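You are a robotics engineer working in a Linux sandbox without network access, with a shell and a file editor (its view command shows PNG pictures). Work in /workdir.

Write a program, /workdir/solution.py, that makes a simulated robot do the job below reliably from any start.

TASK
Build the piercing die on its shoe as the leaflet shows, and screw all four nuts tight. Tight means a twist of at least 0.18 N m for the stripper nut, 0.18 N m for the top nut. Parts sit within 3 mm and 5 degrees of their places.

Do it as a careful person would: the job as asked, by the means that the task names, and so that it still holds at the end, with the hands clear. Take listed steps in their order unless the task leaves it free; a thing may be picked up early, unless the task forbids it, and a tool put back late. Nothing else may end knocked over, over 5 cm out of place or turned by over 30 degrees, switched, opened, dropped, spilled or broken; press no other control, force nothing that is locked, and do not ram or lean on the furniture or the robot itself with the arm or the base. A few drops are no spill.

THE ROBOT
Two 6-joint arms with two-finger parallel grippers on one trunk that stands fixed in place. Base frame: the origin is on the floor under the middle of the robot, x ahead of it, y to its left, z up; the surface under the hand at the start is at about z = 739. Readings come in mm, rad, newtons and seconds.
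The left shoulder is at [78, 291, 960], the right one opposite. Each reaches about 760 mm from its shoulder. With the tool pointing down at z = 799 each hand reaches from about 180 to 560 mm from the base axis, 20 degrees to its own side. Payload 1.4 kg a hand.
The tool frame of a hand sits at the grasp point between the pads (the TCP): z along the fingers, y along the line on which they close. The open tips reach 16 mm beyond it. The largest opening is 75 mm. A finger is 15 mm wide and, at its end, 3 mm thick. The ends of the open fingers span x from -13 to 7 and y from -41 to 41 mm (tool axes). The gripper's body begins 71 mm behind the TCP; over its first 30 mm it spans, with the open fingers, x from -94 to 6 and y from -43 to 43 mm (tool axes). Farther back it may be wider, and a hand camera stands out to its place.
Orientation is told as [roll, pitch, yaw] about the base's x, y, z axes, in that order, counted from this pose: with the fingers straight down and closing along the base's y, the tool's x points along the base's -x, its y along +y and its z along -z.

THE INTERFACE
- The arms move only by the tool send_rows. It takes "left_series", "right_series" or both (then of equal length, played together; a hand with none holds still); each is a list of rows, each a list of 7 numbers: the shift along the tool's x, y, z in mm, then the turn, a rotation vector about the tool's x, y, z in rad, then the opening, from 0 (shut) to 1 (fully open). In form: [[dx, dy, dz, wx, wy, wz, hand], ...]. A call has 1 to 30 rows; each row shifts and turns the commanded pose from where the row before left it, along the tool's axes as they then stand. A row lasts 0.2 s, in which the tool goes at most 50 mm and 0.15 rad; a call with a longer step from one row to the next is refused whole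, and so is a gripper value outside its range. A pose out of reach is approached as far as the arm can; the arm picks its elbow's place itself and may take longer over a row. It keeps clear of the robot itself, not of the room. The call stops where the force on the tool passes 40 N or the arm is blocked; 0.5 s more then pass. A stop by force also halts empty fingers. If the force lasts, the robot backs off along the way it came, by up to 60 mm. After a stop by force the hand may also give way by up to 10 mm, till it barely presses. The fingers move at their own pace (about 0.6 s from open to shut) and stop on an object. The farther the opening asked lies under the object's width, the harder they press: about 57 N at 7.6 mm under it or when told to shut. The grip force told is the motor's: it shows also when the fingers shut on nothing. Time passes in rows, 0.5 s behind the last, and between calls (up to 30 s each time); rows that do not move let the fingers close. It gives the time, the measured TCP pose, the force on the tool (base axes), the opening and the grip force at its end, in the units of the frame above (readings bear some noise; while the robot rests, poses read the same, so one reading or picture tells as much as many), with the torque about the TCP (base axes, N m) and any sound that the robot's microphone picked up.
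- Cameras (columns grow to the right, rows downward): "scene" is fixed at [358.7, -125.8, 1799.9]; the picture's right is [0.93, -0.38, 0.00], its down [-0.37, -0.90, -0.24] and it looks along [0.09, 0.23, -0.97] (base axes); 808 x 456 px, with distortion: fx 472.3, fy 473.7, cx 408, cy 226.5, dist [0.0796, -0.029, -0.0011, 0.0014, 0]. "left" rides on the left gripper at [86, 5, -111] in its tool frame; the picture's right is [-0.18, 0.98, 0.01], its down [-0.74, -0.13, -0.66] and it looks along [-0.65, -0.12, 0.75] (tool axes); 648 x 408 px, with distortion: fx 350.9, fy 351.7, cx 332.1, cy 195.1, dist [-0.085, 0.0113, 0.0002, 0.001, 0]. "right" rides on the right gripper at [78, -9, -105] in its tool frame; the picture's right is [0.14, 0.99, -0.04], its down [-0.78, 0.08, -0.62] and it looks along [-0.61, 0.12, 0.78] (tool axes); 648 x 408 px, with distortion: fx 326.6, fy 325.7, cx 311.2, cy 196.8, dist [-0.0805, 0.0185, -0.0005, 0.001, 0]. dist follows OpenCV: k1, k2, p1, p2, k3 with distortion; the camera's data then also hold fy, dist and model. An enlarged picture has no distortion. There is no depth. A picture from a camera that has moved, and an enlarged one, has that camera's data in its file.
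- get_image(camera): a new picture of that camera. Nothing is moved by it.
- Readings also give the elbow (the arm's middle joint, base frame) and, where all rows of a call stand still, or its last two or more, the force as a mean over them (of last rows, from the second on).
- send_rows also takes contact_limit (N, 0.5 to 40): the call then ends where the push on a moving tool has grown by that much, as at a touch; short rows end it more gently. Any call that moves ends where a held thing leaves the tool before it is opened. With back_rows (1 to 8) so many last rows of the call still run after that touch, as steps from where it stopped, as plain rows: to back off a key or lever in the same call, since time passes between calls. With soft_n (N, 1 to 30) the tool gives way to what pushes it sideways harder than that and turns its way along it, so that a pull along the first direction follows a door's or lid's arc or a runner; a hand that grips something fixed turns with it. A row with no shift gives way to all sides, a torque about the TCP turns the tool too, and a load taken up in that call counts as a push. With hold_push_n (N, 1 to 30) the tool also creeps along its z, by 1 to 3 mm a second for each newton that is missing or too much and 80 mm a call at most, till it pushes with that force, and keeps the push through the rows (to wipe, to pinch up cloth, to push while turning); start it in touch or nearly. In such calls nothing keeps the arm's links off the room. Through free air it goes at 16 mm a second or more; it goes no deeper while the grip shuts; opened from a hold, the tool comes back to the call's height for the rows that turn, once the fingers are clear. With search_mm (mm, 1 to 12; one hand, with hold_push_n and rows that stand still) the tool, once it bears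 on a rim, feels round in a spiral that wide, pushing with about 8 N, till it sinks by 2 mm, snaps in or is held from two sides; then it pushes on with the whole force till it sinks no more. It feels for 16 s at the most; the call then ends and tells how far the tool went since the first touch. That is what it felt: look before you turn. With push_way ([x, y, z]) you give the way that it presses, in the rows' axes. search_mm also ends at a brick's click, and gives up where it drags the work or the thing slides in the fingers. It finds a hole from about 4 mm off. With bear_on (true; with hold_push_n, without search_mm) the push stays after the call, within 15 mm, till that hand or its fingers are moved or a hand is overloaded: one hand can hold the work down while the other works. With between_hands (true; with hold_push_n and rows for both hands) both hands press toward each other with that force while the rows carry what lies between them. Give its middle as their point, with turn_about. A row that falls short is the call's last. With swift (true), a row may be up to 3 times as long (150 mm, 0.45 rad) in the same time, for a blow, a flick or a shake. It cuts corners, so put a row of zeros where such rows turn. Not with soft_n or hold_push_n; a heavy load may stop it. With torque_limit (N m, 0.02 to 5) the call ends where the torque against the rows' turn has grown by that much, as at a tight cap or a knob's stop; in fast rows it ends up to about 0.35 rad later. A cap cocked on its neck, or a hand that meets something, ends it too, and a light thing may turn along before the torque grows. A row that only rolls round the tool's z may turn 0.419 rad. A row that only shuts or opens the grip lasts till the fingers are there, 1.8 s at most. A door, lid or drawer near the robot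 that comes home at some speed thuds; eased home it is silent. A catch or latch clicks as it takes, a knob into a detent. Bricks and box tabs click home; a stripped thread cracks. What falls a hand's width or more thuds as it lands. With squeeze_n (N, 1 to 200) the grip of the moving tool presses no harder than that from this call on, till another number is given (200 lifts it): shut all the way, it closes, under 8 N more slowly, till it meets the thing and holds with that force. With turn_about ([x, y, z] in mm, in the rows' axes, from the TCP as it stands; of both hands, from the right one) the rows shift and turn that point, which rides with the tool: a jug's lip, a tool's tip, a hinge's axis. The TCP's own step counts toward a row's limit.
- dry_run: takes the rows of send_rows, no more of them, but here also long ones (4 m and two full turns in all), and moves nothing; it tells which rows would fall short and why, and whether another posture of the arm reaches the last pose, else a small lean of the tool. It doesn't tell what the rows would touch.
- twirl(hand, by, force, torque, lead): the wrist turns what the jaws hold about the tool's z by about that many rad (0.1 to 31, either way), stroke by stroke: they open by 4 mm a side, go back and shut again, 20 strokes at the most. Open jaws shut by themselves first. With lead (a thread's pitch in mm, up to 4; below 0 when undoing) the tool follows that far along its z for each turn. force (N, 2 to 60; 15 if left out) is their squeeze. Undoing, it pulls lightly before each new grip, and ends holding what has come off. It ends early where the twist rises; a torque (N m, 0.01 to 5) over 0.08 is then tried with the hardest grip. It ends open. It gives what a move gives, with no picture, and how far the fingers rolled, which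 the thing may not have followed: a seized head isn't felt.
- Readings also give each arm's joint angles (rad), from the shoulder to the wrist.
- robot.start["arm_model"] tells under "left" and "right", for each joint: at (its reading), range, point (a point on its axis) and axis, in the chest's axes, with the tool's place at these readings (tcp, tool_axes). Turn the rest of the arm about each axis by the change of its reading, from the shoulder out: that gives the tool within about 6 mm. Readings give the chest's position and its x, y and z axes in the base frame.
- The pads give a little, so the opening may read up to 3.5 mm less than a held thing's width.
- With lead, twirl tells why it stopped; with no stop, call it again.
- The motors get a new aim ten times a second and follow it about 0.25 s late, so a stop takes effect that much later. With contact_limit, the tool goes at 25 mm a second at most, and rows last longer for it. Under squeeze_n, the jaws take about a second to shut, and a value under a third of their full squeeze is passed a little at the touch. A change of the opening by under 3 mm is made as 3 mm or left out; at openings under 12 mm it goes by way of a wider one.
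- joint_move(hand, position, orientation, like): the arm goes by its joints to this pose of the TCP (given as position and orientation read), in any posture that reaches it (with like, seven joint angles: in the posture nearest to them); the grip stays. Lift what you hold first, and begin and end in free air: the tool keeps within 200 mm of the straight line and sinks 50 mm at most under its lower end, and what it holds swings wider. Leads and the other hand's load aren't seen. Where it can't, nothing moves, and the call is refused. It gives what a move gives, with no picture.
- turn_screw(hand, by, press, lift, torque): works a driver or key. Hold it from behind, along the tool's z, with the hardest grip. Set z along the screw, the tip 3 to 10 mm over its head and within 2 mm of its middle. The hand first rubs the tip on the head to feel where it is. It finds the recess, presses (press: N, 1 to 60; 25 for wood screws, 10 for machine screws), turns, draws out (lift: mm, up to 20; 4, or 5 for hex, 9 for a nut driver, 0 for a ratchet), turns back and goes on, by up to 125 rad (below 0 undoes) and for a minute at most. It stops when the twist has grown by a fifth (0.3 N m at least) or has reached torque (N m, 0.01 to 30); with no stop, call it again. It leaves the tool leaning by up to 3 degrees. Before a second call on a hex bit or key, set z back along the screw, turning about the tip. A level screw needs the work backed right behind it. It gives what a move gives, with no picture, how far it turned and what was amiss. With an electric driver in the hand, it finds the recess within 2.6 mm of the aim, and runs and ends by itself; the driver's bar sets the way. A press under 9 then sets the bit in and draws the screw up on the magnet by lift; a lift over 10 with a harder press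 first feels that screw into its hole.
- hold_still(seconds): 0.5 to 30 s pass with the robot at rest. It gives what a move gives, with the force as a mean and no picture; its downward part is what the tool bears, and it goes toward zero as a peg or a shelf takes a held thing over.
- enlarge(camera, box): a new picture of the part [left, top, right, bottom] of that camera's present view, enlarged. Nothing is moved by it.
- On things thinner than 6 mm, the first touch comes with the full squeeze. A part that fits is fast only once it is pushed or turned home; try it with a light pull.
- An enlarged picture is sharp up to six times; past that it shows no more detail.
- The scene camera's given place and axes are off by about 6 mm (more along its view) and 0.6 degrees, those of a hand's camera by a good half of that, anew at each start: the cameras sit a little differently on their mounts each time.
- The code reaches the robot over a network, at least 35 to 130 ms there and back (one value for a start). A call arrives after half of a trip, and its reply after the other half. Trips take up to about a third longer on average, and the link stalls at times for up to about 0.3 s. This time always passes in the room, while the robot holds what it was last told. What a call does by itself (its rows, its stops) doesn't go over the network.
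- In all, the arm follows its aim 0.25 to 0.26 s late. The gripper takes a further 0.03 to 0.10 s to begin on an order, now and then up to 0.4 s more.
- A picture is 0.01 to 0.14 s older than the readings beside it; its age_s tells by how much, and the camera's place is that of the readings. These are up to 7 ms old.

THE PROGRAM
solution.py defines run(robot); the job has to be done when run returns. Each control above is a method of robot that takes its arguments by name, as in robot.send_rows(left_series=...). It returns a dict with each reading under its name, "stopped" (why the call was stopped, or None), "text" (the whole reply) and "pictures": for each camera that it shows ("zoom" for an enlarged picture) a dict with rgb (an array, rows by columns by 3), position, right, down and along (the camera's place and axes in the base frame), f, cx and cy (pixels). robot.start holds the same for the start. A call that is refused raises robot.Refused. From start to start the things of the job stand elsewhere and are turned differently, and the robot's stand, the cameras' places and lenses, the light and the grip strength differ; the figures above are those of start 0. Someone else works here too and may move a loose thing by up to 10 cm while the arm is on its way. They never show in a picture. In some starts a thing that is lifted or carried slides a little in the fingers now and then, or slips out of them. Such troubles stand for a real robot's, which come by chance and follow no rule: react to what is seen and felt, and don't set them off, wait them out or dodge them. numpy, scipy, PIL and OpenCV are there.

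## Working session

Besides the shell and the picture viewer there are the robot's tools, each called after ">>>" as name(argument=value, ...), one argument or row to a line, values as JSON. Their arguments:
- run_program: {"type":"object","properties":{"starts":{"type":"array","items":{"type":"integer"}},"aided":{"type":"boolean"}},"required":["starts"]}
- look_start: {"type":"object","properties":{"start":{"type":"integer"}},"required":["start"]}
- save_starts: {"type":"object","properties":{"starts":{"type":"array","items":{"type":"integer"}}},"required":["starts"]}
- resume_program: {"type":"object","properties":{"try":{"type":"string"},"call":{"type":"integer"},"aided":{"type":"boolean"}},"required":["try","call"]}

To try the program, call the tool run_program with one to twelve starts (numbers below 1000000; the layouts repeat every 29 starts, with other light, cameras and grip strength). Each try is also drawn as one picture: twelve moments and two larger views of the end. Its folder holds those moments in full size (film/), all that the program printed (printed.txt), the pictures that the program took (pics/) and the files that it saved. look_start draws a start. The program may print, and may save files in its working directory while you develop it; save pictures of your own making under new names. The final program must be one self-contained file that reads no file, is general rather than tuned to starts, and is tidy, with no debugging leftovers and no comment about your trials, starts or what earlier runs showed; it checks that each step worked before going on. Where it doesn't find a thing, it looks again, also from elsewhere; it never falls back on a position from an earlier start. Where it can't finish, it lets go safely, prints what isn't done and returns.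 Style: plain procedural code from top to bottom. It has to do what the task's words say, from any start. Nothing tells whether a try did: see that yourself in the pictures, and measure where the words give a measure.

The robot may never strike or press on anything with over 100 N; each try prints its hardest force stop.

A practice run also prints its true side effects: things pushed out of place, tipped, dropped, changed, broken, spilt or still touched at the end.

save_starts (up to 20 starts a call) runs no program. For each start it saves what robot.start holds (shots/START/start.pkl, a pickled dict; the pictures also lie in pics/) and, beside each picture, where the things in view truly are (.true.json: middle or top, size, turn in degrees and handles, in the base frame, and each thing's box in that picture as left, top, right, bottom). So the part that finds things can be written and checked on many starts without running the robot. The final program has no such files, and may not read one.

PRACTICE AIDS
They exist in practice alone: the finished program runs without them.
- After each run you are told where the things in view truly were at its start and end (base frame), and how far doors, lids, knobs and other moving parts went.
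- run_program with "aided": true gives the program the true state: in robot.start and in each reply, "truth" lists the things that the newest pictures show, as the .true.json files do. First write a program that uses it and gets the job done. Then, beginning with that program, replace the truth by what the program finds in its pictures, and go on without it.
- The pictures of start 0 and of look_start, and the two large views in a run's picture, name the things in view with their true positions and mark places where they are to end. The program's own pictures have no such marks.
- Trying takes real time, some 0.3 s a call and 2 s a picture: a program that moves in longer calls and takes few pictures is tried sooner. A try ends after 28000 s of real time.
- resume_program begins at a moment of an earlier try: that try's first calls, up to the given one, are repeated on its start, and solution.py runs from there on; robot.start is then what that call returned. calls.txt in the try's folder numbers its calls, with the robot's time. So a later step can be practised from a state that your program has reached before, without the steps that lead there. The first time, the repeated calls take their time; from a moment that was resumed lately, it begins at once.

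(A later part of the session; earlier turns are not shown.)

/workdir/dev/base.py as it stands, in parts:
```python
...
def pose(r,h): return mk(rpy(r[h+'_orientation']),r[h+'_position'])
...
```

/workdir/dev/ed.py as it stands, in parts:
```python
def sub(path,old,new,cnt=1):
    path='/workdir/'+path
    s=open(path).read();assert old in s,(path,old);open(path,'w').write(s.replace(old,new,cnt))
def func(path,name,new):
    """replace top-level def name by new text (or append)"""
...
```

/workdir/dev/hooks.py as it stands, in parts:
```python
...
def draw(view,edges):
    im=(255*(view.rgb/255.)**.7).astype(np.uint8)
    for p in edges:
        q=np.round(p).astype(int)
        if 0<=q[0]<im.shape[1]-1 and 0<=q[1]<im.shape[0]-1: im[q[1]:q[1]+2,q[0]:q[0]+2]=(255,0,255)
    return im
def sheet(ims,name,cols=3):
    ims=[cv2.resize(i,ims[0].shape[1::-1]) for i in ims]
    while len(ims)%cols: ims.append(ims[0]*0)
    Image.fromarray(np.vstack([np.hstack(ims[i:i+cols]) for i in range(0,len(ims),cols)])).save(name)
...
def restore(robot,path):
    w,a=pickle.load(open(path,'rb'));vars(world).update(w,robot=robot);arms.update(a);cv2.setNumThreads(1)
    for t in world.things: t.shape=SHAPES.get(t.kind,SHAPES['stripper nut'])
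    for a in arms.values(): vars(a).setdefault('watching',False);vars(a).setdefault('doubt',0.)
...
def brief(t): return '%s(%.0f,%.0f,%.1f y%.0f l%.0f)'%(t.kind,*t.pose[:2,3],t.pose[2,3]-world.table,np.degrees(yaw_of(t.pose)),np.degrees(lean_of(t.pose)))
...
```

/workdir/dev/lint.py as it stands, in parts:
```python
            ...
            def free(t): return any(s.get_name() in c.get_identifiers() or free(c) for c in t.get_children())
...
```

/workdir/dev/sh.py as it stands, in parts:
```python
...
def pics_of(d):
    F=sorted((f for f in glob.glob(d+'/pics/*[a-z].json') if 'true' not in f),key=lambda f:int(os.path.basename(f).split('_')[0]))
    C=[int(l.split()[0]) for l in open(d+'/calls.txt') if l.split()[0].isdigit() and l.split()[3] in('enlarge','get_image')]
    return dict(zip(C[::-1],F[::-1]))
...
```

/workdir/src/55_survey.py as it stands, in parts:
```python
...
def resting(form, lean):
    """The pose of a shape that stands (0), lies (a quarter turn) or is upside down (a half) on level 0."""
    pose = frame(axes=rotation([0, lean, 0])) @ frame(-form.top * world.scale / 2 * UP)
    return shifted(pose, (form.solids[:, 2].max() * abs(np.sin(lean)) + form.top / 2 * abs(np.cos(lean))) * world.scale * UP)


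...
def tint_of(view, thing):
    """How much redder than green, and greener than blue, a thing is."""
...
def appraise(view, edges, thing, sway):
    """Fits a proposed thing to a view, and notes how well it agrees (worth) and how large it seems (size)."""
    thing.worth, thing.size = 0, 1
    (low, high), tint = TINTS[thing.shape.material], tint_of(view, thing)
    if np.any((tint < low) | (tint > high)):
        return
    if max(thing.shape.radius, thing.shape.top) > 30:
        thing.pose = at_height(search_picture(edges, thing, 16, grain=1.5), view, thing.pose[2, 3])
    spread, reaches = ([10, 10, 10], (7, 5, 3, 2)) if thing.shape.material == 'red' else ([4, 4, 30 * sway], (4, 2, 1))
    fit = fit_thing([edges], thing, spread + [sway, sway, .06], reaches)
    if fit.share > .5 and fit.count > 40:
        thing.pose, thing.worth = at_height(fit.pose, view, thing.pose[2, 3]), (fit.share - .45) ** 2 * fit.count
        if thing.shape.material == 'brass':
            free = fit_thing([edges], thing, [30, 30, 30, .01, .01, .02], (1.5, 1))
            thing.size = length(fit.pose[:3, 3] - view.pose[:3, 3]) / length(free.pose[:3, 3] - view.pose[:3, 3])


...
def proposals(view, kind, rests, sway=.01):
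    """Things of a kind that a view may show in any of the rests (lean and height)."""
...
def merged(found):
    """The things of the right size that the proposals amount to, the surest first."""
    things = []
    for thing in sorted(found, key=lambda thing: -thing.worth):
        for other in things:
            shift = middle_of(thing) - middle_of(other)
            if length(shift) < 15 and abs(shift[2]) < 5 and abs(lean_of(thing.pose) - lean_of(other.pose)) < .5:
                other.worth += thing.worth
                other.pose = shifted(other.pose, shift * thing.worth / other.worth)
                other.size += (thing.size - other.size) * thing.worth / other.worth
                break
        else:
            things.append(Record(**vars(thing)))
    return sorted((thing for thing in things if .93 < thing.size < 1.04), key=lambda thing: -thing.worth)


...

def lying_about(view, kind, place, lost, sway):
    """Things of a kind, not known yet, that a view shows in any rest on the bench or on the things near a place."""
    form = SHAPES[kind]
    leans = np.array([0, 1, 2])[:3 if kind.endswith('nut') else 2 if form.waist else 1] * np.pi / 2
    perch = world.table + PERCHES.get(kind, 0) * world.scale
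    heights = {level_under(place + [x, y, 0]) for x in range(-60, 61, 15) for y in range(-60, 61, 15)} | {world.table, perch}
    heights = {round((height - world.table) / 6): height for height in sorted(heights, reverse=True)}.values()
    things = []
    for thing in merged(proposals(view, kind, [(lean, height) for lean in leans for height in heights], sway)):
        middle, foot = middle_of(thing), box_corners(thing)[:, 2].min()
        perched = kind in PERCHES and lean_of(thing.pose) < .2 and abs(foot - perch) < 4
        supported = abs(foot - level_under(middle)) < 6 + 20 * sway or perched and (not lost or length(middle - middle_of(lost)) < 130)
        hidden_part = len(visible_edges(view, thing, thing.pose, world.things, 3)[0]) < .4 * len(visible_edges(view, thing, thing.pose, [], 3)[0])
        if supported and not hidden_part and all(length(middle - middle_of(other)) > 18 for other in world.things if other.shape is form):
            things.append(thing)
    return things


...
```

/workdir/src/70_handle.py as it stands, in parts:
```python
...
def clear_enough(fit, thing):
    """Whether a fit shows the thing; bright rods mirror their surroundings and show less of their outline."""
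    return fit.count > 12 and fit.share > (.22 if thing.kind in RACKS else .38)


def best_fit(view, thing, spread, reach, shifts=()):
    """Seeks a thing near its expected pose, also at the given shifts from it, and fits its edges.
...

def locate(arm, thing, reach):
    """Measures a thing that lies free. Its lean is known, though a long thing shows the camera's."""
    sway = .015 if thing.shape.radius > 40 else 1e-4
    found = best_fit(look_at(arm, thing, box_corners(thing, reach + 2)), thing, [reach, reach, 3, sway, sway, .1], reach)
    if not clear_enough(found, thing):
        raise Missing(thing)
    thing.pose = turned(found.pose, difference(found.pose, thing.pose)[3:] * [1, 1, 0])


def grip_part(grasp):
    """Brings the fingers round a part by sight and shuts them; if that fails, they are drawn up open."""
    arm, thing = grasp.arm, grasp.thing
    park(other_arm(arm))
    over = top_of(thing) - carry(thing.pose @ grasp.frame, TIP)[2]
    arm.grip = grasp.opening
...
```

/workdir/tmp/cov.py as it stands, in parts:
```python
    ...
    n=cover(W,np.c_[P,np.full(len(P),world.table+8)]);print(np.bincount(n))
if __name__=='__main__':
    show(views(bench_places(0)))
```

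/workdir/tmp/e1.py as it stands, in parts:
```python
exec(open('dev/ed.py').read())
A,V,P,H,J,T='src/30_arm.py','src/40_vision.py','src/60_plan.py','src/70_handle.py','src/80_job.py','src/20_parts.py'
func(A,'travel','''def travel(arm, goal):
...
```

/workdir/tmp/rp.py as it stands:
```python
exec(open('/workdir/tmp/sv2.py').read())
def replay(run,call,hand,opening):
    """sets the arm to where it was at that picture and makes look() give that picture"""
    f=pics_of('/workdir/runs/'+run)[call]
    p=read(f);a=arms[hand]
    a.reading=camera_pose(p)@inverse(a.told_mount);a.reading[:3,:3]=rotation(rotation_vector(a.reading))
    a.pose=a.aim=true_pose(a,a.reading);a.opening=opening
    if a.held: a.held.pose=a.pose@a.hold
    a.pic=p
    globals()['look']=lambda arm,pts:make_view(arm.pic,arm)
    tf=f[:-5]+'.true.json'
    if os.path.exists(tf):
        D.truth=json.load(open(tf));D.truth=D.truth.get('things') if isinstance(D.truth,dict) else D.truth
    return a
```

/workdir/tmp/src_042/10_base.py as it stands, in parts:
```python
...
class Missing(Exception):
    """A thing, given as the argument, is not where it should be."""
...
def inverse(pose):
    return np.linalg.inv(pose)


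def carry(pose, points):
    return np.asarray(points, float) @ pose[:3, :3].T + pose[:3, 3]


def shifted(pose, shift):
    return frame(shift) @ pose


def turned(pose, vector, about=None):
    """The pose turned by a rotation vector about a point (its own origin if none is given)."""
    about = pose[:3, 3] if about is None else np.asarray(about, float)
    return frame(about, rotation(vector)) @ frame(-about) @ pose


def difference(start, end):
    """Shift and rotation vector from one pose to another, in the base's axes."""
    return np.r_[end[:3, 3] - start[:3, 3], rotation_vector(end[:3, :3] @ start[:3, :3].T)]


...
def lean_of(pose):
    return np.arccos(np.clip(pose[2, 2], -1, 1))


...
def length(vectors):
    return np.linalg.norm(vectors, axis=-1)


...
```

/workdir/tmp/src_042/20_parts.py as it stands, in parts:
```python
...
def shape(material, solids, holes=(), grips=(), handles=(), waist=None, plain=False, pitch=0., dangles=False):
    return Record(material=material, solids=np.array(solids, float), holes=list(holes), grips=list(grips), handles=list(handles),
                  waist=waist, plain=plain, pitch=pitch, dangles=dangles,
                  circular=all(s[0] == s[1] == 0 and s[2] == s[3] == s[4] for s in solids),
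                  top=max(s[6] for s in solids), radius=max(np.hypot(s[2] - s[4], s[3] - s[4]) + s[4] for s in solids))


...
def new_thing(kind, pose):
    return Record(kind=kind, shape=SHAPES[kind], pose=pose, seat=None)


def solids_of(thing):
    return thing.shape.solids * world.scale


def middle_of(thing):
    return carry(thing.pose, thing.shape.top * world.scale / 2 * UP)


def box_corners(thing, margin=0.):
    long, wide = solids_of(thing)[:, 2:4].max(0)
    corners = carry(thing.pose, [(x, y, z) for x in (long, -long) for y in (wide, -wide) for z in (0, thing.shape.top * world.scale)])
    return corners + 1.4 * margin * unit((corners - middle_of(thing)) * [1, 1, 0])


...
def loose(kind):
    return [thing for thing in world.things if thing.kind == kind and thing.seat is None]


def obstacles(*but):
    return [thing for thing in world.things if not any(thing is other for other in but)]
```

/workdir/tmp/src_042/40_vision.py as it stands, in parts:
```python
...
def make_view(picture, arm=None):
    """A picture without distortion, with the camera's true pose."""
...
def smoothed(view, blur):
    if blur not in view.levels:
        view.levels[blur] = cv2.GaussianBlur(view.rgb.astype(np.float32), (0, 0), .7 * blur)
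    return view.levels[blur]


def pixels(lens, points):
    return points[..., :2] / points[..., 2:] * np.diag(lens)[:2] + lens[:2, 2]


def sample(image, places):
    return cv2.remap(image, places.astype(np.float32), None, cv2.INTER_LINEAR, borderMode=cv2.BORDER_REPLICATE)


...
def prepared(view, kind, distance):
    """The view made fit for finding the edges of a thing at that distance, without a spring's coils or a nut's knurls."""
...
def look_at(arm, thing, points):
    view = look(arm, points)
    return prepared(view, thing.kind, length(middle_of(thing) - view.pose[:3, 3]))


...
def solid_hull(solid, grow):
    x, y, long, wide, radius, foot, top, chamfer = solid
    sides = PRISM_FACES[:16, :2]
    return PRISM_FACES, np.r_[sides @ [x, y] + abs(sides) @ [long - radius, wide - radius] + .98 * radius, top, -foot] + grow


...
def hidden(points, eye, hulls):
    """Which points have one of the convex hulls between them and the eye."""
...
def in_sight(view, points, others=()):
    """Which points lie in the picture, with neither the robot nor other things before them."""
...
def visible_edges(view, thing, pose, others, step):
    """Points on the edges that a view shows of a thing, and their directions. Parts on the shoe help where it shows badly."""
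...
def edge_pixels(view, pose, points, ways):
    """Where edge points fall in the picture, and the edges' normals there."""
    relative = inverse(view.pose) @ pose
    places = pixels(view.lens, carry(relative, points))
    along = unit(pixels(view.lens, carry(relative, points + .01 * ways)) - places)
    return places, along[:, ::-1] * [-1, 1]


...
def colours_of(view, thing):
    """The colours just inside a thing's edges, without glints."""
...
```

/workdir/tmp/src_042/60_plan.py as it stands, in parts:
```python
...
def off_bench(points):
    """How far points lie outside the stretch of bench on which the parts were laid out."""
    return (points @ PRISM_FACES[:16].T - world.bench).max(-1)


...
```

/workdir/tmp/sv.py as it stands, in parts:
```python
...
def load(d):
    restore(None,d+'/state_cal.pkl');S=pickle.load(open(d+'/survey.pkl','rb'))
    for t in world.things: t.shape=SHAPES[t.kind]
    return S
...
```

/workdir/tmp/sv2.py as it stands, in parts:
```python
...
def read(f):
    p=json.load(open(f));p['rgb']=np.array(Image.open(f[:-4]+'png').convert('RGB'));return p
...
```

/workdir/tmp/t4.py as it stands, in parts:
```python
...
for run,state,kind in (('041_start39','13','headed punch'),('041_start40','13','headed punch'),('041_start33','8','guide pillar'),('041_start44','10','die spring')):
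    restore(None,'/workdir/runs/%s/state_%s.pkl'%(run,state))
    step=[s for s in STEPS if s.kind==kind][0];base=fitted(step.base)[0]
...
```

View /workdir/tmp/a.png

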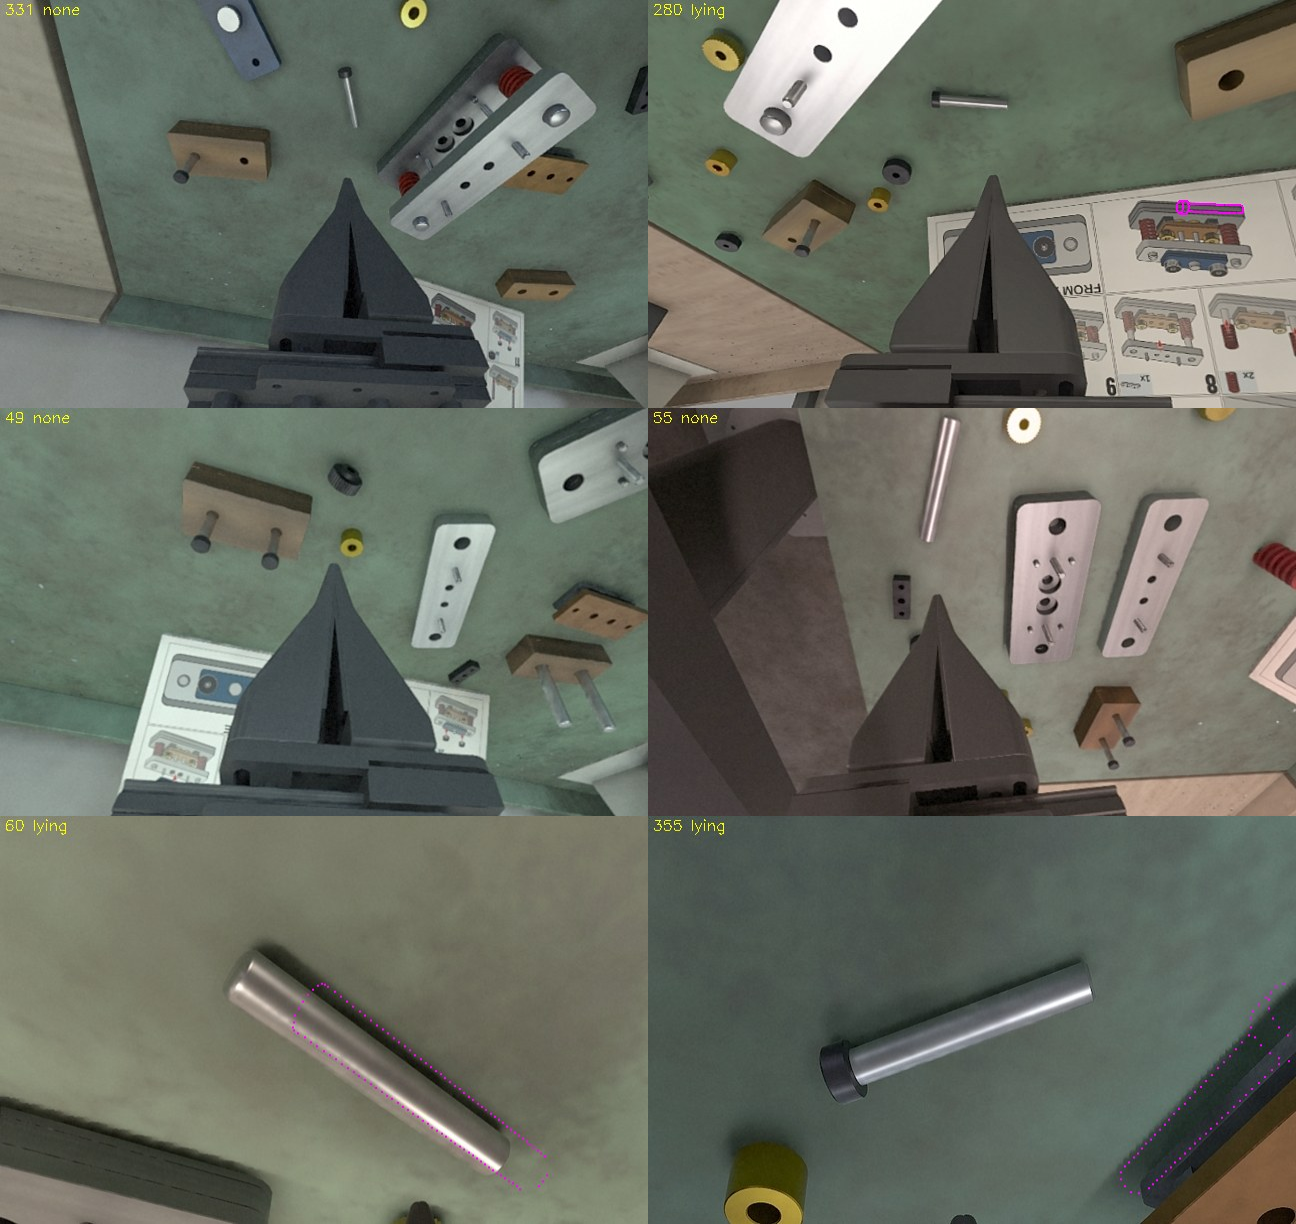

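```bash
cd /workdir && cat > tmp/ly0.py <<'EOF'
# collects views that show a lying part
exec(open('/workdir/tmp/rp.py').read())
out=[]
for s in (61,62,63,64,65,66,69,72,77):
    run='042_start%d'%s;d='/workdir/runs/'+run;L=open(d+'/log.txt').read()
    cps=[(int(c),n) for n,c in re.findall(r'CHECKPOINT (\w+) call (\d+)',L)]
    P=pics_of(d);n=0
    hand=None;ev=[]
    for l in L.splitlines():
        m=re.match(r'\[(\d+) \d+\] +(travel (\w+)|lying|fit \[\d+\] ([a-z ]+) share|SEEK ([a-z ]+?) [a-z]+ [a-z]+\(|GRIP .* l(\d+)\) |gripped)',l)
        if not m: continue
        c=int(m[1])
        if m[3]: hand=m[3]
        elif m[5] and not m[5].startswith('found'): kind=m[5];ly=False
        elif m[6]: ly=int(m[6])>40
        elif m[2]=='gripped': ly=False
        elif m[2]=='lying': ev.append((c,hand,kind,'seek'))
        elif m[4] and c>cps[0][0] and ly and (c,hand,m[4],'grip') not in ev: ev.append((c,hand,m[4],'grip'))
    for c,hand,kind,what in ev:
        tf=P[c][:-5]+'.true.json'
        if not os.path.exists(tf): continue
        T=json.load(open(tf));T=T.get('things') if isinstance(T,dict) else T
        T=[t for t in T if t['name']==kind and 40<t.get('tilt',0)<140]
        st=max(x for x in cps if x[0]<=c)[1]
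        out.append((run,st,c,hand,kind,what,T[0] if T else None));n+=bool(T)
    print(run,len(ev),n)
pickle.dump(out,open('/workdir/tmp/ly.pkl','wb'));print([o for o in out if o[-1]][:1])
EOF
python3 tmp/ly0.py; ls runs/042_start65/pics | sed -n '200,206p'
```

```text
042_start61 38 0
042_start62 86 0
042_start63 38 0
042_start64 19 0
042_start65 111 0
042_start66 93 0
042_start69 113 0
042_start72 169 0
042_start77 94 0
[]
240_right.png
242_right.json
242_right.png
245_right.json
245_right.png
247_right.json
247_right.png
```

```bash
cd /workdir && python3 - <<'EOF'
s=open('tmp/ly0.py').read()
s=s.replace("        m=re.match(r'\\[(\\d+) \\d+\\] +(travel","        t=re.search(r'TRUTH ([a-z ]+) (\\[.*)',l)\n        if t: kind=t[1];TT=[x for x in eval(t[2]) if 40<x[1]<140];ly=False\n        m=re.match(r'\\[(\\d+) \\d+\\] +(travel")
s=s.replace("        elif m[5] and not m[5].startswith('found'): kind=m[5];ly=False\n","")
s=s.replace("ev.append((c,hand,kind,'seek'))","ev.append((c,hand,kind,'seek',TT))").replace("(c,hand,m[4],'grip')","(c,hand,m[4],'grip',TT)")
i=s.index("    for c,hand,kind,what in ev");j=s.index("        st=max")
s=s[:i]+"    for c,hand,kind,what,T in ev:\n"+s[j:]
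s=s.replace("hand=None;ev=[]","hand=None;ev=[];ly=False")
open('tmp/ly0.py','w').write(s)
EOF
python3 tmp/ly0.py
cat > tmp/ly1.py <<'EOF'
exec(open('/workdir/tmp/rp.py').read())
E=pickle.load(open('/workdir/tmp/ly.pkl','rb'))
_P={};_pics=pics_of
def pics_of(d):
    if d not in _P: _P[d]=_pics(d)
    return _P[d]
def case(e):
    run,st,c,hand,kind,what,T=e
    restore(None,'/workdir/runs/%s/state_%s.pkl'%(run,st))
    th=min(loose(kind),key=lambda t:t.pose[0,3]-abs(t.pose[1,3])/3);world.things=obstacles(th)
    a=replay(run,c,hand,0 if what=='seek' else SHAPES[kind].waist[1]+18)
    return make_view(a.pic,a),a
EOF
cat > tmp/ly2.py <<'EOF'
exec(open('/workdir/tmp/ly1.py').read())
ims=[]
for r,c in ((65,444),(69,352),(77,165),(62,154),(62,164),(72,474),(61,222),(63,140),(77,546),(66,243)):
    e=min((e for e in E if e[0].endswith(str(r))),key=lambda e:abs(e[2]-c));v,a=case(e)
    l=np.log(smoothed(v,2)+6);b=l.mean(2);ch=l-b[...,None]
    G=np.array([(x,y,world.table) for x in range(200,700,6) for y in range(-500,500,6)],float);G=G[off_bench(G)<10];G=G[in_sight(v,G,world.things)]
    px=pixels(v.lens,carry(inverse(v.pose),G))[None]
    c0=np.median(sample(ch,px)[0],0);b0=np.median(sample(b,px));g=np.log(v.grey);g-=g.mean()
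    print(r,c0-g,length(c0-g),np.percentile(length(sample(ch,px)[0]-c0),[50,80,90]),np.percentile(sample(b,px)-b0,[5,20,80,95]))
    d=(c0-ch)@(c0-g)/length(c0-g)**2
    ims+=[v.rgb,np.dstack([np.clip(d*200,0,255),np.clip((b-b0)*300,0,255),np.clip((b0-b)*150,0,255)]).astype(np.uint8)]
sheet([cv2.resize(i,(400,252),interpolation=3) for i in ims],'/workdir/tmp/a.png',4)
EOF
python3 tmp/ly2.py
```

```text
042_start61 38 5
042_start62 86 84
042_start63 38 34
042_start64 19 15
042_start65 111 80
042_start66 93 0
042_start69 113 111
042_start72 169 167
042_start77 94 87
[('042_start61', 'survey', 222, 'right', 'guide pillar', 'seek', ([311.0, -51.0, 749.0], 90))]
65 [-0.04  0.13 -0.09] 0.16280229892102133 [0.02 0.03 0.04] [-0.36 -0.09  0.05  0.1 ]
69 [-0.04  0.13 -0.1 ] 0.17037573065116818 [0.02 0.04 0.05] [-0.17 -0.06  0.06  0.12]
77 [-0.06  0.14 -0.08] 0.1700724624194558 [0.01 0.03 0.05] [-0.62 -0.11  0.07  0.12]
62 [-0.02  0.03 -0.  ] 0.032667895685954684 [0.02 0.03 0.04] [-0.37 -0.2   0.07  0.14]
62 [-0.02  0.08 -0.05] 0.09265796221893939 [0.02 0.04 0.05] [-0.34 -0.13  0.14  0.22]
72 [-0.05  0.11 -0.06] 0.1282098954182429 [0.02 0.04 0.06] [-0.54 -0.21  0.1   0.15]
61 [-0.1   0.1  -0.01] 0.1396960852039305 [0.02 0.03 0.03] [-0.21 -0.08  0.07  0.14]
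63 [-0.04  0.11 -0.07] 0.1313729502386775 [0.02 0.03 0.04] [-0.25 -0.09  0.06  0.1 ]
77 [-0.05  0.11 -0.06] 0.13185350751330605 [0.02 0.03 0.05] [-0.33 -0.17  0.14  0.22]
66 [-0.07  0.14 -0.07] 0.17078150332065345 [0.02 0.03 0.04] [-0.31 -0.1   0.06  0.1 ]
```

View /workdir/tmp/a.png

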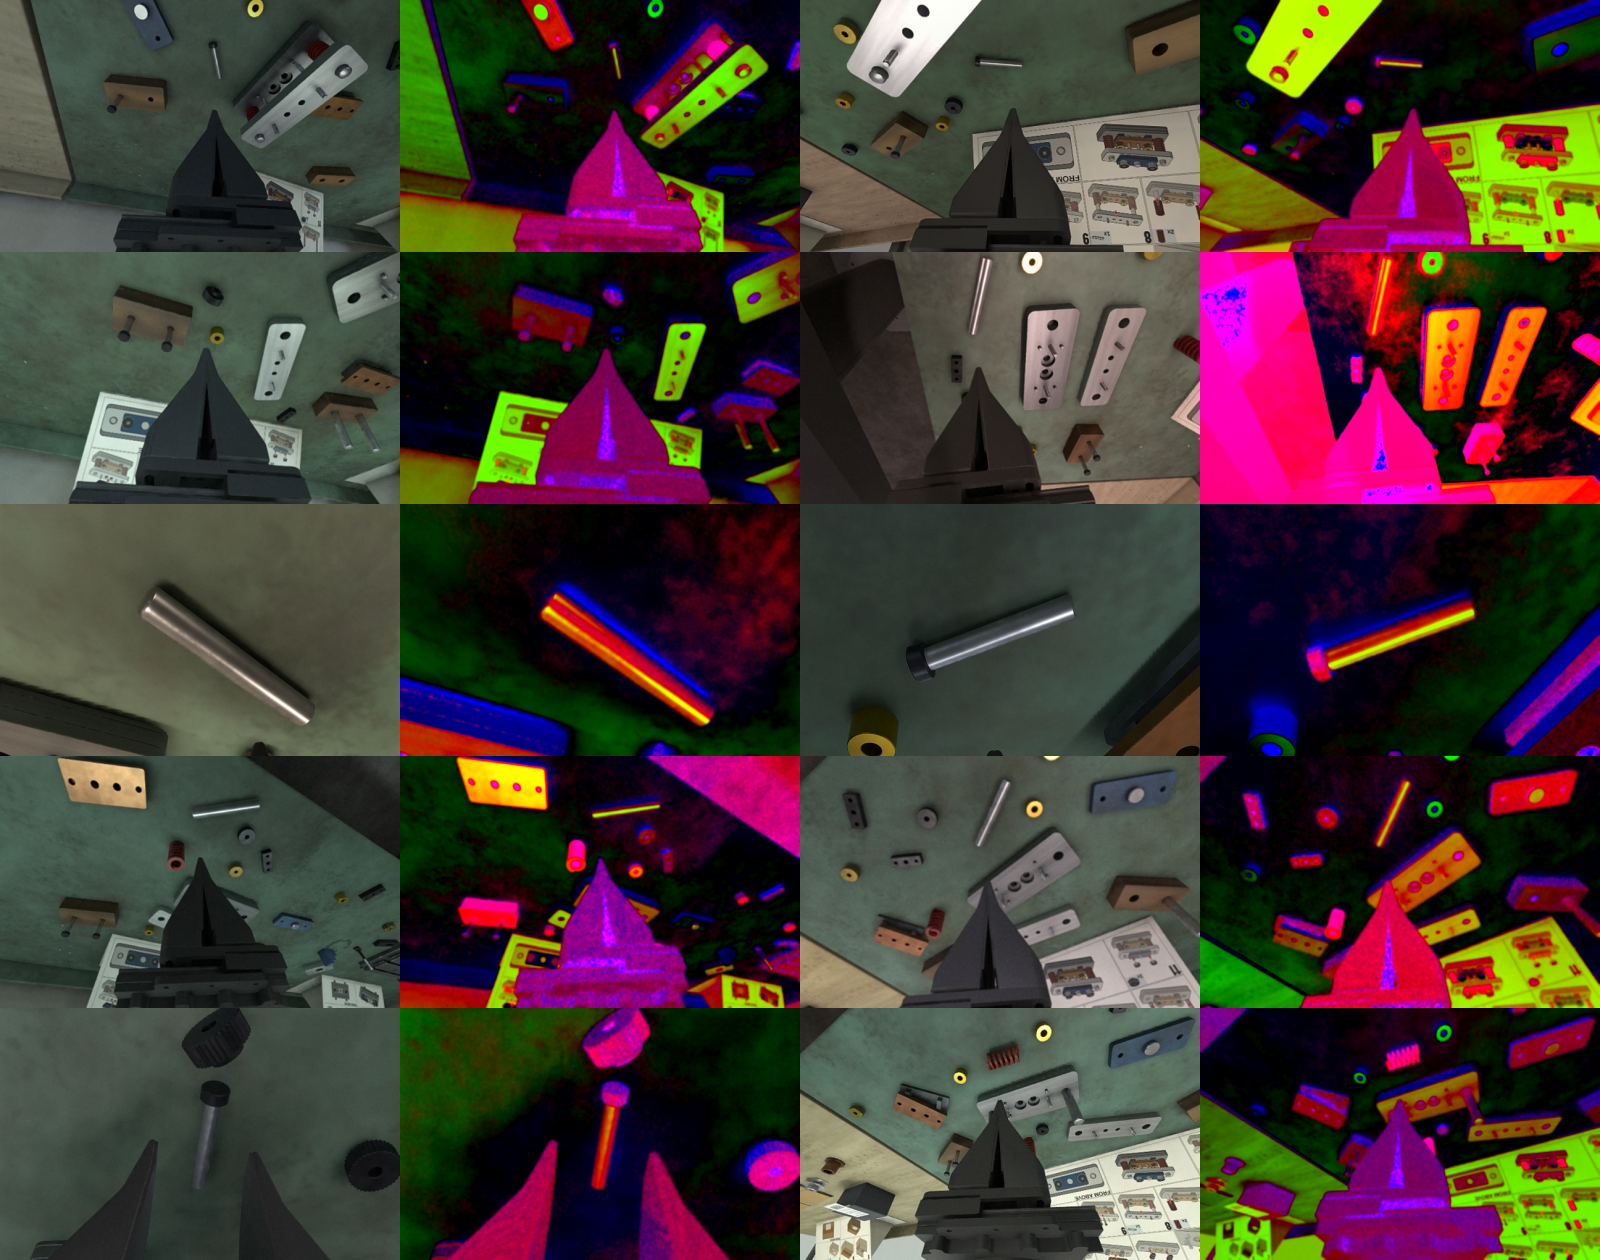

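```bash
cd /workdir && cat > tmp/e.py <<'EOF'
exec(open('dev/ed.py').read())
sub('src/55_survey.py','''def lying_about(''','''def off_colour(view):
    """How much, from 0 to 1, each pixel's colour differs from the bench's; shadows don't count."""
    if 'off' not in view.levels:
        hues = np.log(smoothed(view, 2) + 6)
        hues -= hues.mean(2, keepdims=True)
        bench = np.array([(x, y, world.table) for x in range(200, 720, 8) for y in range(-560, 560, 8)])
        bench = bench[in_sight(view, bench, world.things) & (off_bench(bench) < 40)]
        usual = np.median(sample(hues, pixels(view.lens, carry(inverse(view.pose), bench))[None])[0], 0) if len(bench) else hues
        view.levels['off'] = np.clip((length(hues - usual) - .03) / .07, 0, 1)
    return view.levels['off']


def match_patch(view, thing, reach, turns):
    """Shifts and turns a thing on the bench till it covers a patch of another colour best; gives how well, up to 1."""
    eye, middle = view.pose[:3, 3], middle_of(thing)
    zoom = (eye[2] - world.table) / (eye[2] - middle[2])
    half = int(zoom * (thing.shape.top / 2 + 2 * thing.shape.radius) + 6 + reach)
    grid = eye + zoom * (middle - eye) + np.mgrid[-half:half + 1, -half:half + 1, :1].reshape(3, -1).T
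    grid, seen = grid.reshape(2 * half + 1, -1, 3), in_sight(view, grid).reshape(2 * half + 1, -1)
    field = (sample(off_colour(view), pixels(view.lens, carry(inverse(view.pose), grid))) - .4) * seen
    grid, best = grid[reach:-reach, reach:-reach], -1
    for yaws in (turns, (-.1, -.05, .05, .1), (-.02, .02)):
        for pose in [turned(thing.pose, yaw * UP, middle_of(thing)) for yaw in yaws]:
            back = inverse(pose)
            inside = hidden(carry(back, grid).reshape(-1, 3), carry(back, eye), [solid_hull(solid, 0) for solid in solids_of(thing)])
            inside = inside.reshape(grid.shape[:2]).astype(np.float32)
            ring = cv2.dilate(inside, np.ones((7, 7))) - inside
            scores = cv2.matchTemplate(field, inside / (inside.sum() + 1) - ring / (ring.sum() + 1), cv2.TM_CCORR)
            if scores.max() > best:
                shift = np.array(np.unravel_index(scores.argmax(), scores.shape)) - reach
                best, thing.pose = scores.max(), shifted(pose, np.r_[shift / zoom, 0])
    return best


def fallen(view, kind):
    """Things of a kind that may lie on their side on the bench, where a view shows unknown patches of about their size."""
    form, eye, found = SHAPES[kind], view.pose[:3, 3], []
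    _, _, patches, centres = cv2.connectedComponentsWithStats((off_colour(view) > .6).astype(np.uint8))
    for area, centre in zip(patches[1:, 4], centres[1:]):
        thing = new_thing(kind, resting(form, np.pi / 2))
        ray = view.pose[:3, :3] @ inverse(view.lens) @ np.r_[centre, 1]
        depth = (world.table + middle_of(thing)[2] - eye[2]) / min(ray[2], -.01)
        middle, size = eye + depth * ray, area * (depth / view.lens[0, 0]) ** 2 / (2 * form.radius * form.top)
        if ray[2] < -.5 and .2 < size < 2 and off_bench(middle) < 60 and in_sight(view, middle[None], world.things)[0]:
            thing.pose = shifted(thing.pose, middle - middle_of(thing))
            thing.worth, thing.size = 60 * (match_patch(view, thing, 10, np.arange(24) * np.pi / 12) - .4), 1
            (low, high), tint = TINTS[form.material], tint_of(view, thing)
            if thing.worth > 0 and np.all((low < tint) & (tint < high)):
                found.append(thing)
    return found


def lying_about(''')
EOF
python3 tmp/e.py
cat > tmp/ly3.py <<'EOF'
exec(open('/workdir/tmp/ly1.py').read())
ims=[];R=[];t0=time.process_time()
rng=np.random.default_rng(0)
for e in E:
    if e[5]!='seek' or not e[6]: continue
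    v,a=case(e);c=np.array(e[6][0]);c[2]=world.table+7
    vis=in_sight(v,c+np.array([[-25,0,0],[0,-15,0],[0,15,0],[10,0,0]]),world.things).all() and length(c-v.pose[:3,3])<1.8*(v.pose[2,3]-world.table)
    if not vis and rng.random()<.6: continue
    F=fallen(v,e[4])
    good=[t for t in F if length((middle_of(t)-c)[:2])<28];bad=[t for t in F if not any(t is g for g in good)]
    R.append((e[0][-2:],e[2],e[4],vis,[round(t.worth) for t in good],[round(t.worth) for t in bad]))
for k in sorted({(r[0],r[2]) for r in R}):
    Q=[r for r in R if (r[0],r[2])==k]
    print(k,'vis',[(r[4] or ['-%d'%r[1]])[0] for r in Q if r[3]],'bad',sorted([(b,r[1]) for r in Q for b in r[5]],reverse=True)[:6],len(Q))
print((time.process_time()-t0)/len(R))
EOF
python3 tmp/ly3.py
```

```text
('61', 'guide pillar') vis [17, 14] bad [] 2
('62', 'guide pillar') vis [17, 17, 17, 22] bad [(4, 213)] 32
('63', 'die spring') vis ['-281', 20, '-309', 11, 14, 12, '-346'] bad [] 10
('63', 'guide pillar') vis [17, 23, 23, 21, 22, 13, 22] bad [] 8
('64', 'die spring') vis [12, 15, 17, 14, 16, 6, 19, 19] bad [] 8
('65', 'headed punch') vis [14, 7, '-455', 12, 15, 16, 12, '-484', 11, 12, 16, 3, '-507', '-509', 13, 7, 12, 12, 14, 10, '-575', 13, 16, 7, '-592', '-594'] bad [(8, 505), (4, 500)] 54
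('69', 'headed punch') vis [25, 24, 22, 22, 22, 23, 22, 14, 22, 24, 24, 23, 23, 25, 23, 21, 24, 22, 24] bad [(3, 486), (3, 444), (3, 425), (2, 502)] 56
('72', 'die spring') vis ['-222', 18, '-245', 15, 6, 22, 15, 12, 22] bad [] 11
('72', 'headed punch') vis [5, 23, 7, 5, 8, 12, 20, 26, 15, 10, 23, 7, 6, 2, 11, 15, 8, 4, 7, 7, 5, 0, 13, 19] bad [] 73
('77', 'headed punch') vis [22, 23, 20, 25, 23, 24, 24, 21, 21, 27, 23, 16, 20, 16, 21] bad [(6, 542)] 25
('77', 'top nut') vis [23, 19, 21, 20, 20, 21, 21, 21, 21, 21, 20, 20, 20] bad [(25, 212), (25, 199), (24, 195), (24, 177), (21, 222), (17, 201)] 22
0.39247805364784055
```

```bash
cd /workdir && cat > tmp/ly4.py <<'EOF'
exec(open('/workdir/tmp/ly1.py').read())
ims=[]
def crop(v,t,label):
    k=3;vv=Record(**{**vars(v),'rgb':cv2.resize(v.rgb,None,fx=k,fy=k),'lens':v.lens*[[k],[k],[1]]+np.outer([1,1,0],UP)*(k-1)/2})
    p=edge_pixels(vv,t.pose,*visible_edges(vv,t,t.pose,[],1.))[0];im=draw(vv,p);m=p.mean(0);h=int(abs(p-m).max()*1.5)
    im=cv2.resize(cv2.getRectSubPix(im,(2*h,2*h),tuple(m)),(260,260),interpolation=3);cv2.putText(im,label,(4,14),0,.5,(255,255,0),1);return im
if __name__=='__main__':
  for r,c in ((77,212),(77,165),(77,167),(77,169),(77,172),(77,175),(65,444),(65,505),(62,164),(72,474),(72,472),(77,542),(62,154),(69,352),(64,248)):
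    e=min((e for e in E if e[0].endswith(str(r))),key=lambda e:abs(e[2]-c));v,a=case(e)
    for t in fallen(v,e[4]): ims.append(crop(v,t,'%d %d w%.0f'%(r,e[2],t.worth)));print(r,e[2],brief(t))
  sheet(ims,'/workdir/tmp/a.png',6)
EOF
python3 tmp/ly4.py
```

```text
77 212 top nut(329,-22,12.0 y-79 l90)
77 212 top nut(568,261,12.0 y-92 l90)
77 212 top nut(433,-2,12.0 y-159 l90)
77 212 top nut(365,-177,12.0 y168 l90)
77 165 top nut(411,-8,12.0 y-7 l90)
77 172 top nut(432,4,12.0 y-168 l90)
77 172 top nut(568,268,12.0 y-90 l90)
77 174 top nut(328,-23,12.0 y-66 l90)
77 174 top nut(569,260,12.0 y-94 l90)
77 174 top nut(433,-1,12.0 y-155 l90)
77 174 top nut(365,-164,12.0 y171 l90)
65 444 headed punch(444,-6,6.1 y-140 l90)
65 505 headed punch(595,355,6.1 y-160 l90)
65 505 headed punch(403,-39,6.1 y41 l90)
62 164 guide pillar(319,99,6.8 y80 l90)
72 474 headed punch(359,64,6.2 y-130 l90)
72 472 headed punch(323,21,6.2 y50 l90)
77 542 headed punch(366,48,6.0 y-41 l90)
77 542 headed punch(423,-1,6.0 y139 l90)
62 154 guide pillar(316,97,6.8 y81 l90)
69 352 headed punch(478,50,6.4 y-119 l90)
64 248 die spring(367,-88,11.3 y97 l90)
```

View /workdir/tmp/a.png

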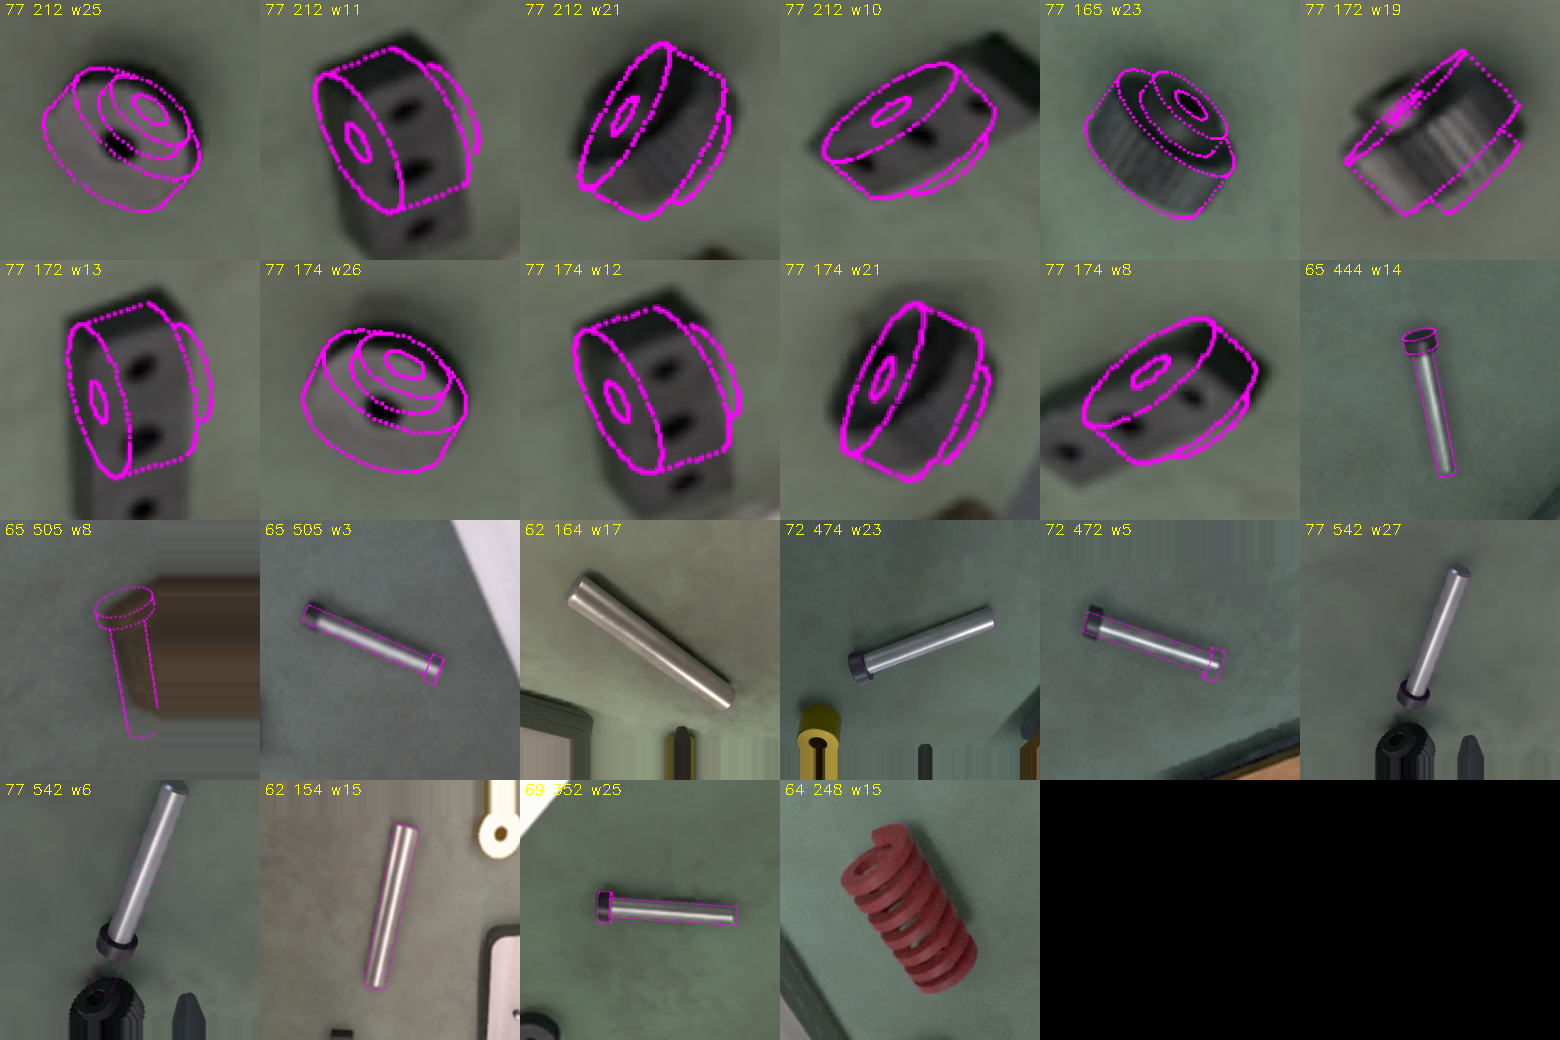

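```bash
cd /workdir && cat > tmp/e.py <<'EOF'
exec(open('dev/ed.py').read())
func('src/55_survey.py','fallen','''
def fallen(view, kind):
    """Things of a kind that may lie on their side on the bench, where a view shows unknown patches of about their size."""
    form, eye, found = SHAPES[kind], view.pose[:3, 3], []
    _, _, patches, centres = cv2.connectedComponentsWithStats((off_colour(view) > .6).astype(np.uint8))
    for area, centre in zip(patches[1:, 4], centres[1:]):
        thing = new_thing(kind, resting(form, np.pi / 2))
        ray = view.pose[:3, :3] @ inverse(view.lens) @ np.r_[centre, 1]
        depth = (world.table + middle_of(thing)[2] - eye[2]) / min(ray[2], -.01)
        middle, size = eye + depth * ray, area * (depth / view.lens[0, 0]) ** 2 / (2 * form.radius * form.top)
        if ray[2] < -.5 and .2 < size < 2 and off_bench(middle) < 60 and in_sight(view, middle[None], world.things)[0]:
            thing.pose = shifted(thing.pose, middle - middle_of(thing))
            thing.worth, thing.size = 60 * (match_patch(view, thing, 10, np.arange(24) * np.pi / 12) - .4), 1
            if thing.worth > 0 and right_tint(view, thing):
                found.append(right_way_round(view, thing))
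    return found


def right_way_round(view, thing):
    """Settles what a fallen part's patch leaves open: a punch's head is its dark end, and a short part shows its turn by its edges."""
    ways = [new_thing(thing.kind, turned(thing.pose, yaw * UP, middle_of(thing))) for yaw in YAWS[::3]]
    if thing.kind in RACKS:
        ends = carry(inverse(view.pose), [carry(way.pose, .95 * thing.shape.top * world.scale * UP) for way in ways[::6]])
        thing.pose = ways[6 * sample(smoothed(view, 4), pixels(view.lens, ends)[None])[0].sum(1).argmin()].pose
        return thing
    edges = prepared(view, thing.kind, length(middle_of(thing) - view.pose[:3, 3]))
    for way in ways:
        appraise(view, edges, way, .01)
    thing.worth /= 10
    return max(ways + [thing], key=lambda way: way.worth)
''')
func('src/55_survey.py','tint_of','''
def right_tint(view, thing):
    """Whether a thing is as much redder than green, and greener than blue, as its material."""
    colours = colours_of(view, thing)
    if colours is None:
        return False
    red, green, blue = (colours / view.grey).T
    tint = np.median(np.array([red - green, green - blue]) / (red + green + blue + 20), 1)
    low, high = TINTS[thing.shape.material]
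    return np.all((low <= tint) & (tint <= high))
''')
sub('src/55_survey.py','''    (low, high), tint = TINTS[thing.shape.material], tint_of(view, thing)
    if np.any((tint < low) | (tint > high)):
''','''    if not right_tint(view, thing):
''')
sub('src/55_survey.py',"else 2 if form.waist else 1] * np.pi / 2","else 2 if form.waist and kind not in RACKS else 1] * np.pi / 2")
sub('src/55_survey.py','''    things = []
    for thing in merged(proposals(view, kind, [(lean, height) for lean in leans for height in heights], sway)):
''','''    found, things = proposals(view, kind, [(lean, height) for lean in leans for height in heights], sway), []
    for thing in merged(found + fallen(view, kind) if form.waist else found):
''')
func('src/70_handle.py','locate','''
def locate(arm, thing, reach):
    """Measures a thing that lies free. Its lean is known, though a long thing shows the camera's."""
    view = look_at(arm, thing, box_corners(thing, reach + 2))
    if thing.kind in RACKS and lean_of(thing.pose) > .6:        # it mirrors the bench along its edges
        if match_patch(view, thing, reach, (0, -.2, .2)) < .3:
            raise Missing(thing)
        return
    sway = .015 if thing.shape.radius > 40 else 1e-4
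    found = best_fit(view, thing, [reach, reach, 3, sway, sway, .1], reach)
    if not clear_enough(found, thing):
        raise Missing(thing)
    thing.pose = turned(found.pose, difference(found.pose, thing.pose)[3:] * [1, 1, 0])
''')
EOF
python3 tmp/e.py; python3 tmp/ly3.py
cat > tmp/ly5.py <<'EOF'
__name__='x'
exec(open('/workdir/tmp/ly4.py').read())
last=None
for e in E:
    if e[4] not in RACKS or not e[6]: continue
    nxt=[x for x in E if x[0]==e[0] and x[2]>e[2]][:1]
    if e[5]=='seek':
        last=None
        if nxt and nxt[0][5]=='grip':
            v,a=case(e);F=fallen(v,e[4]);last=max(F,key=lambda t:t.worth,default=None);reach=22
    elif last:
        v,a=case(e);p=last.pose;s=match_patch(v,last,reach,(0,-.2,.2));reach=5
        ims.append(draw(v,edge_pixels(v,last.pose,*visible_edges(v,last,last.pose,[],.3))[0]));print(e[0],e[2],'%.2f'%s,deg(difference(p,last.pose))[[0,1,5]])
for c in (542,546):
    e=list(min((e for e in E if e[0].endswith('77')),key=lambda e:abs(e[2]-c)));v,a=case(e)
    for t in fallen(v,'top nut'): print(brief(t),t.worth);ims.append(draw(v,edge_pixels(v,t.pose,*visible_edges(v,t,t.pose,[],.3))[0]))
sheet([cv2.resize(i,(320,200),interpolation=3) for i in ims[:5]+ims[-25:]],'/workdir/tmp/a.png',5)
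EOF
python3 tmp/ly5.py
```

```text
('61', 'guide pillar') vis [17, 14] bad [] 2
('62', 'guide pillar') vis [17, 17, 17, 22] bad [(4, 213)] 32
('63', 'die spring') vis ['-281', 24, '-309', 11, 31, 24, '-346'] bad [] 10
('63', 'guide pillar') vis [17, 23, 23, 21, 22, 13, 22] bad [] 8
('64', 'die spring') vis [1, 23, 2, 26, 3, 28, 2, 9] bad [] 8
('65', 'headed punch') vis [14, 7, '-455', 12, 15, 16, 12, '-484', 11, 12, 16, 3, '-507', '-509', 13, 7, 12, 12, 14, 10, '-575', 13, 16, 7, '-592', '-594'] bad [(8, 505), (4, 500)] 54
('69', 'headed punch') vis [25, 24, 22, 22, 22, 23, 22, 14, 22, 24, 24, 23, 23, 25, 23, 21, 24, 22, 24] bad [(3, 486), (3, 444), (3, 425), (2, 502)] 56
('72', 'die spring') vis ['-222', 33, '-245', 17, 17, 22, 1, 26, 6] bad [] 11
('72', 'headed punch') vis [5, 23, 7, 5, 8, 12, 20, 26, 15, 10, 23, 7, 6, 2, 11, 15, 8, 4, 7, 7, 5, 0, 13, 19] bad [] 73
('77', 'headed punch') vis [22, 23, 20, 25, 23, 24, 24, 21, 21, 27, 23, 16, 20, 16, 21] bad [(6, 542)] 25
('77', 'top nut') vis [3, 2, 2, 2, 2, 3, 2, 2, 2, 10, 10, 2, 2] bad [(4, 224), (3, 212), (3, 199), (2, 222), (2, 201), (2, 195)] 22
0.4091784115813954
042_start61 227 0.90 [ 11.85 -12.26  -1.15]
042_start61 230 0.83 [ 3.42 -6.45  1.15]
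042_start61 232 0.72 [ 3.28 -7.75  1.15]
042_start62 260 0.81 [-3.8   6.92 -1.15]
042_start62 263 0.84 [-0.07 -0.16  1.15]
042_start62 278 0.78 [-7.67 -2.75  1.15]
042_start62 280 0.79 [-0.96  0.    0.  ]
042_start62 293 0.83 [-6.1   6.18 -2.86]
042_start62 296 0.85 [ 0.89 -0.16  1.15]
042_start62 311 0.83 [-5.73  3.06 -1.15]
042_start62 314 0.84 [-0.96  0.    0.  ]
042_start62 331 0.83 [-5.72  3.05 -1.15]
042_start62 333 0.85 [0. 0. 0.]
042_start62 337 0.84 [ 2.81 -0.16  1.15]
042_start62 349 0.00 [3.48 5.24 6.88]
042_start62 353 0.09 [-9.56 -7.64 -9.74]
042_start62 355 0.10 [ -4.2  -11.17  -1.72]
042_start63 161 0.77 [ 6.41 -4.58  0.  ]
042_start63 163 0.59 [-3.39  1.37 -1.15]
042_start63 165 0.78 [ 9.21 -9.49  1.72]
042_start72 585 0.85 [-0.97 -0.97  0.  ]
042_start72 587 0.85 [0.96 0.96 0.  ]
042_start72 591 0.83 [0.95 0.95 0.  ]
042_start72 808 0.81 [-4.34 -3.18  1.15]
042_start72 810 0.81 [0. 0. 0.]
042_start72 812 0.79 [0. 0. 0.]
042_start77 545 0.78 [-5.42 -4.41 -1.15]
042_start77 549 0.87 [-0.96  0.96  0.  ]
042_start77 553 0.79 [-0.95  0.    0.  ]
042_start77 600 0.88 [-0.69 -4.35 -1.15]
042_start77 602 0.86 [0. 0. 0.]
042_start77 606 0.82 [-0.28  3.36  1.15]
top nut(438,-2,12.0 y-180 l90) 2.5613560683247742
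top nut(413,-6,12.0 y-0 l91) 2.175330771459678
top nut(391,5,12.0 y55 l90) 0.62039727
top nut(342,-36,12.0 y158 l90) 2.0724177
```

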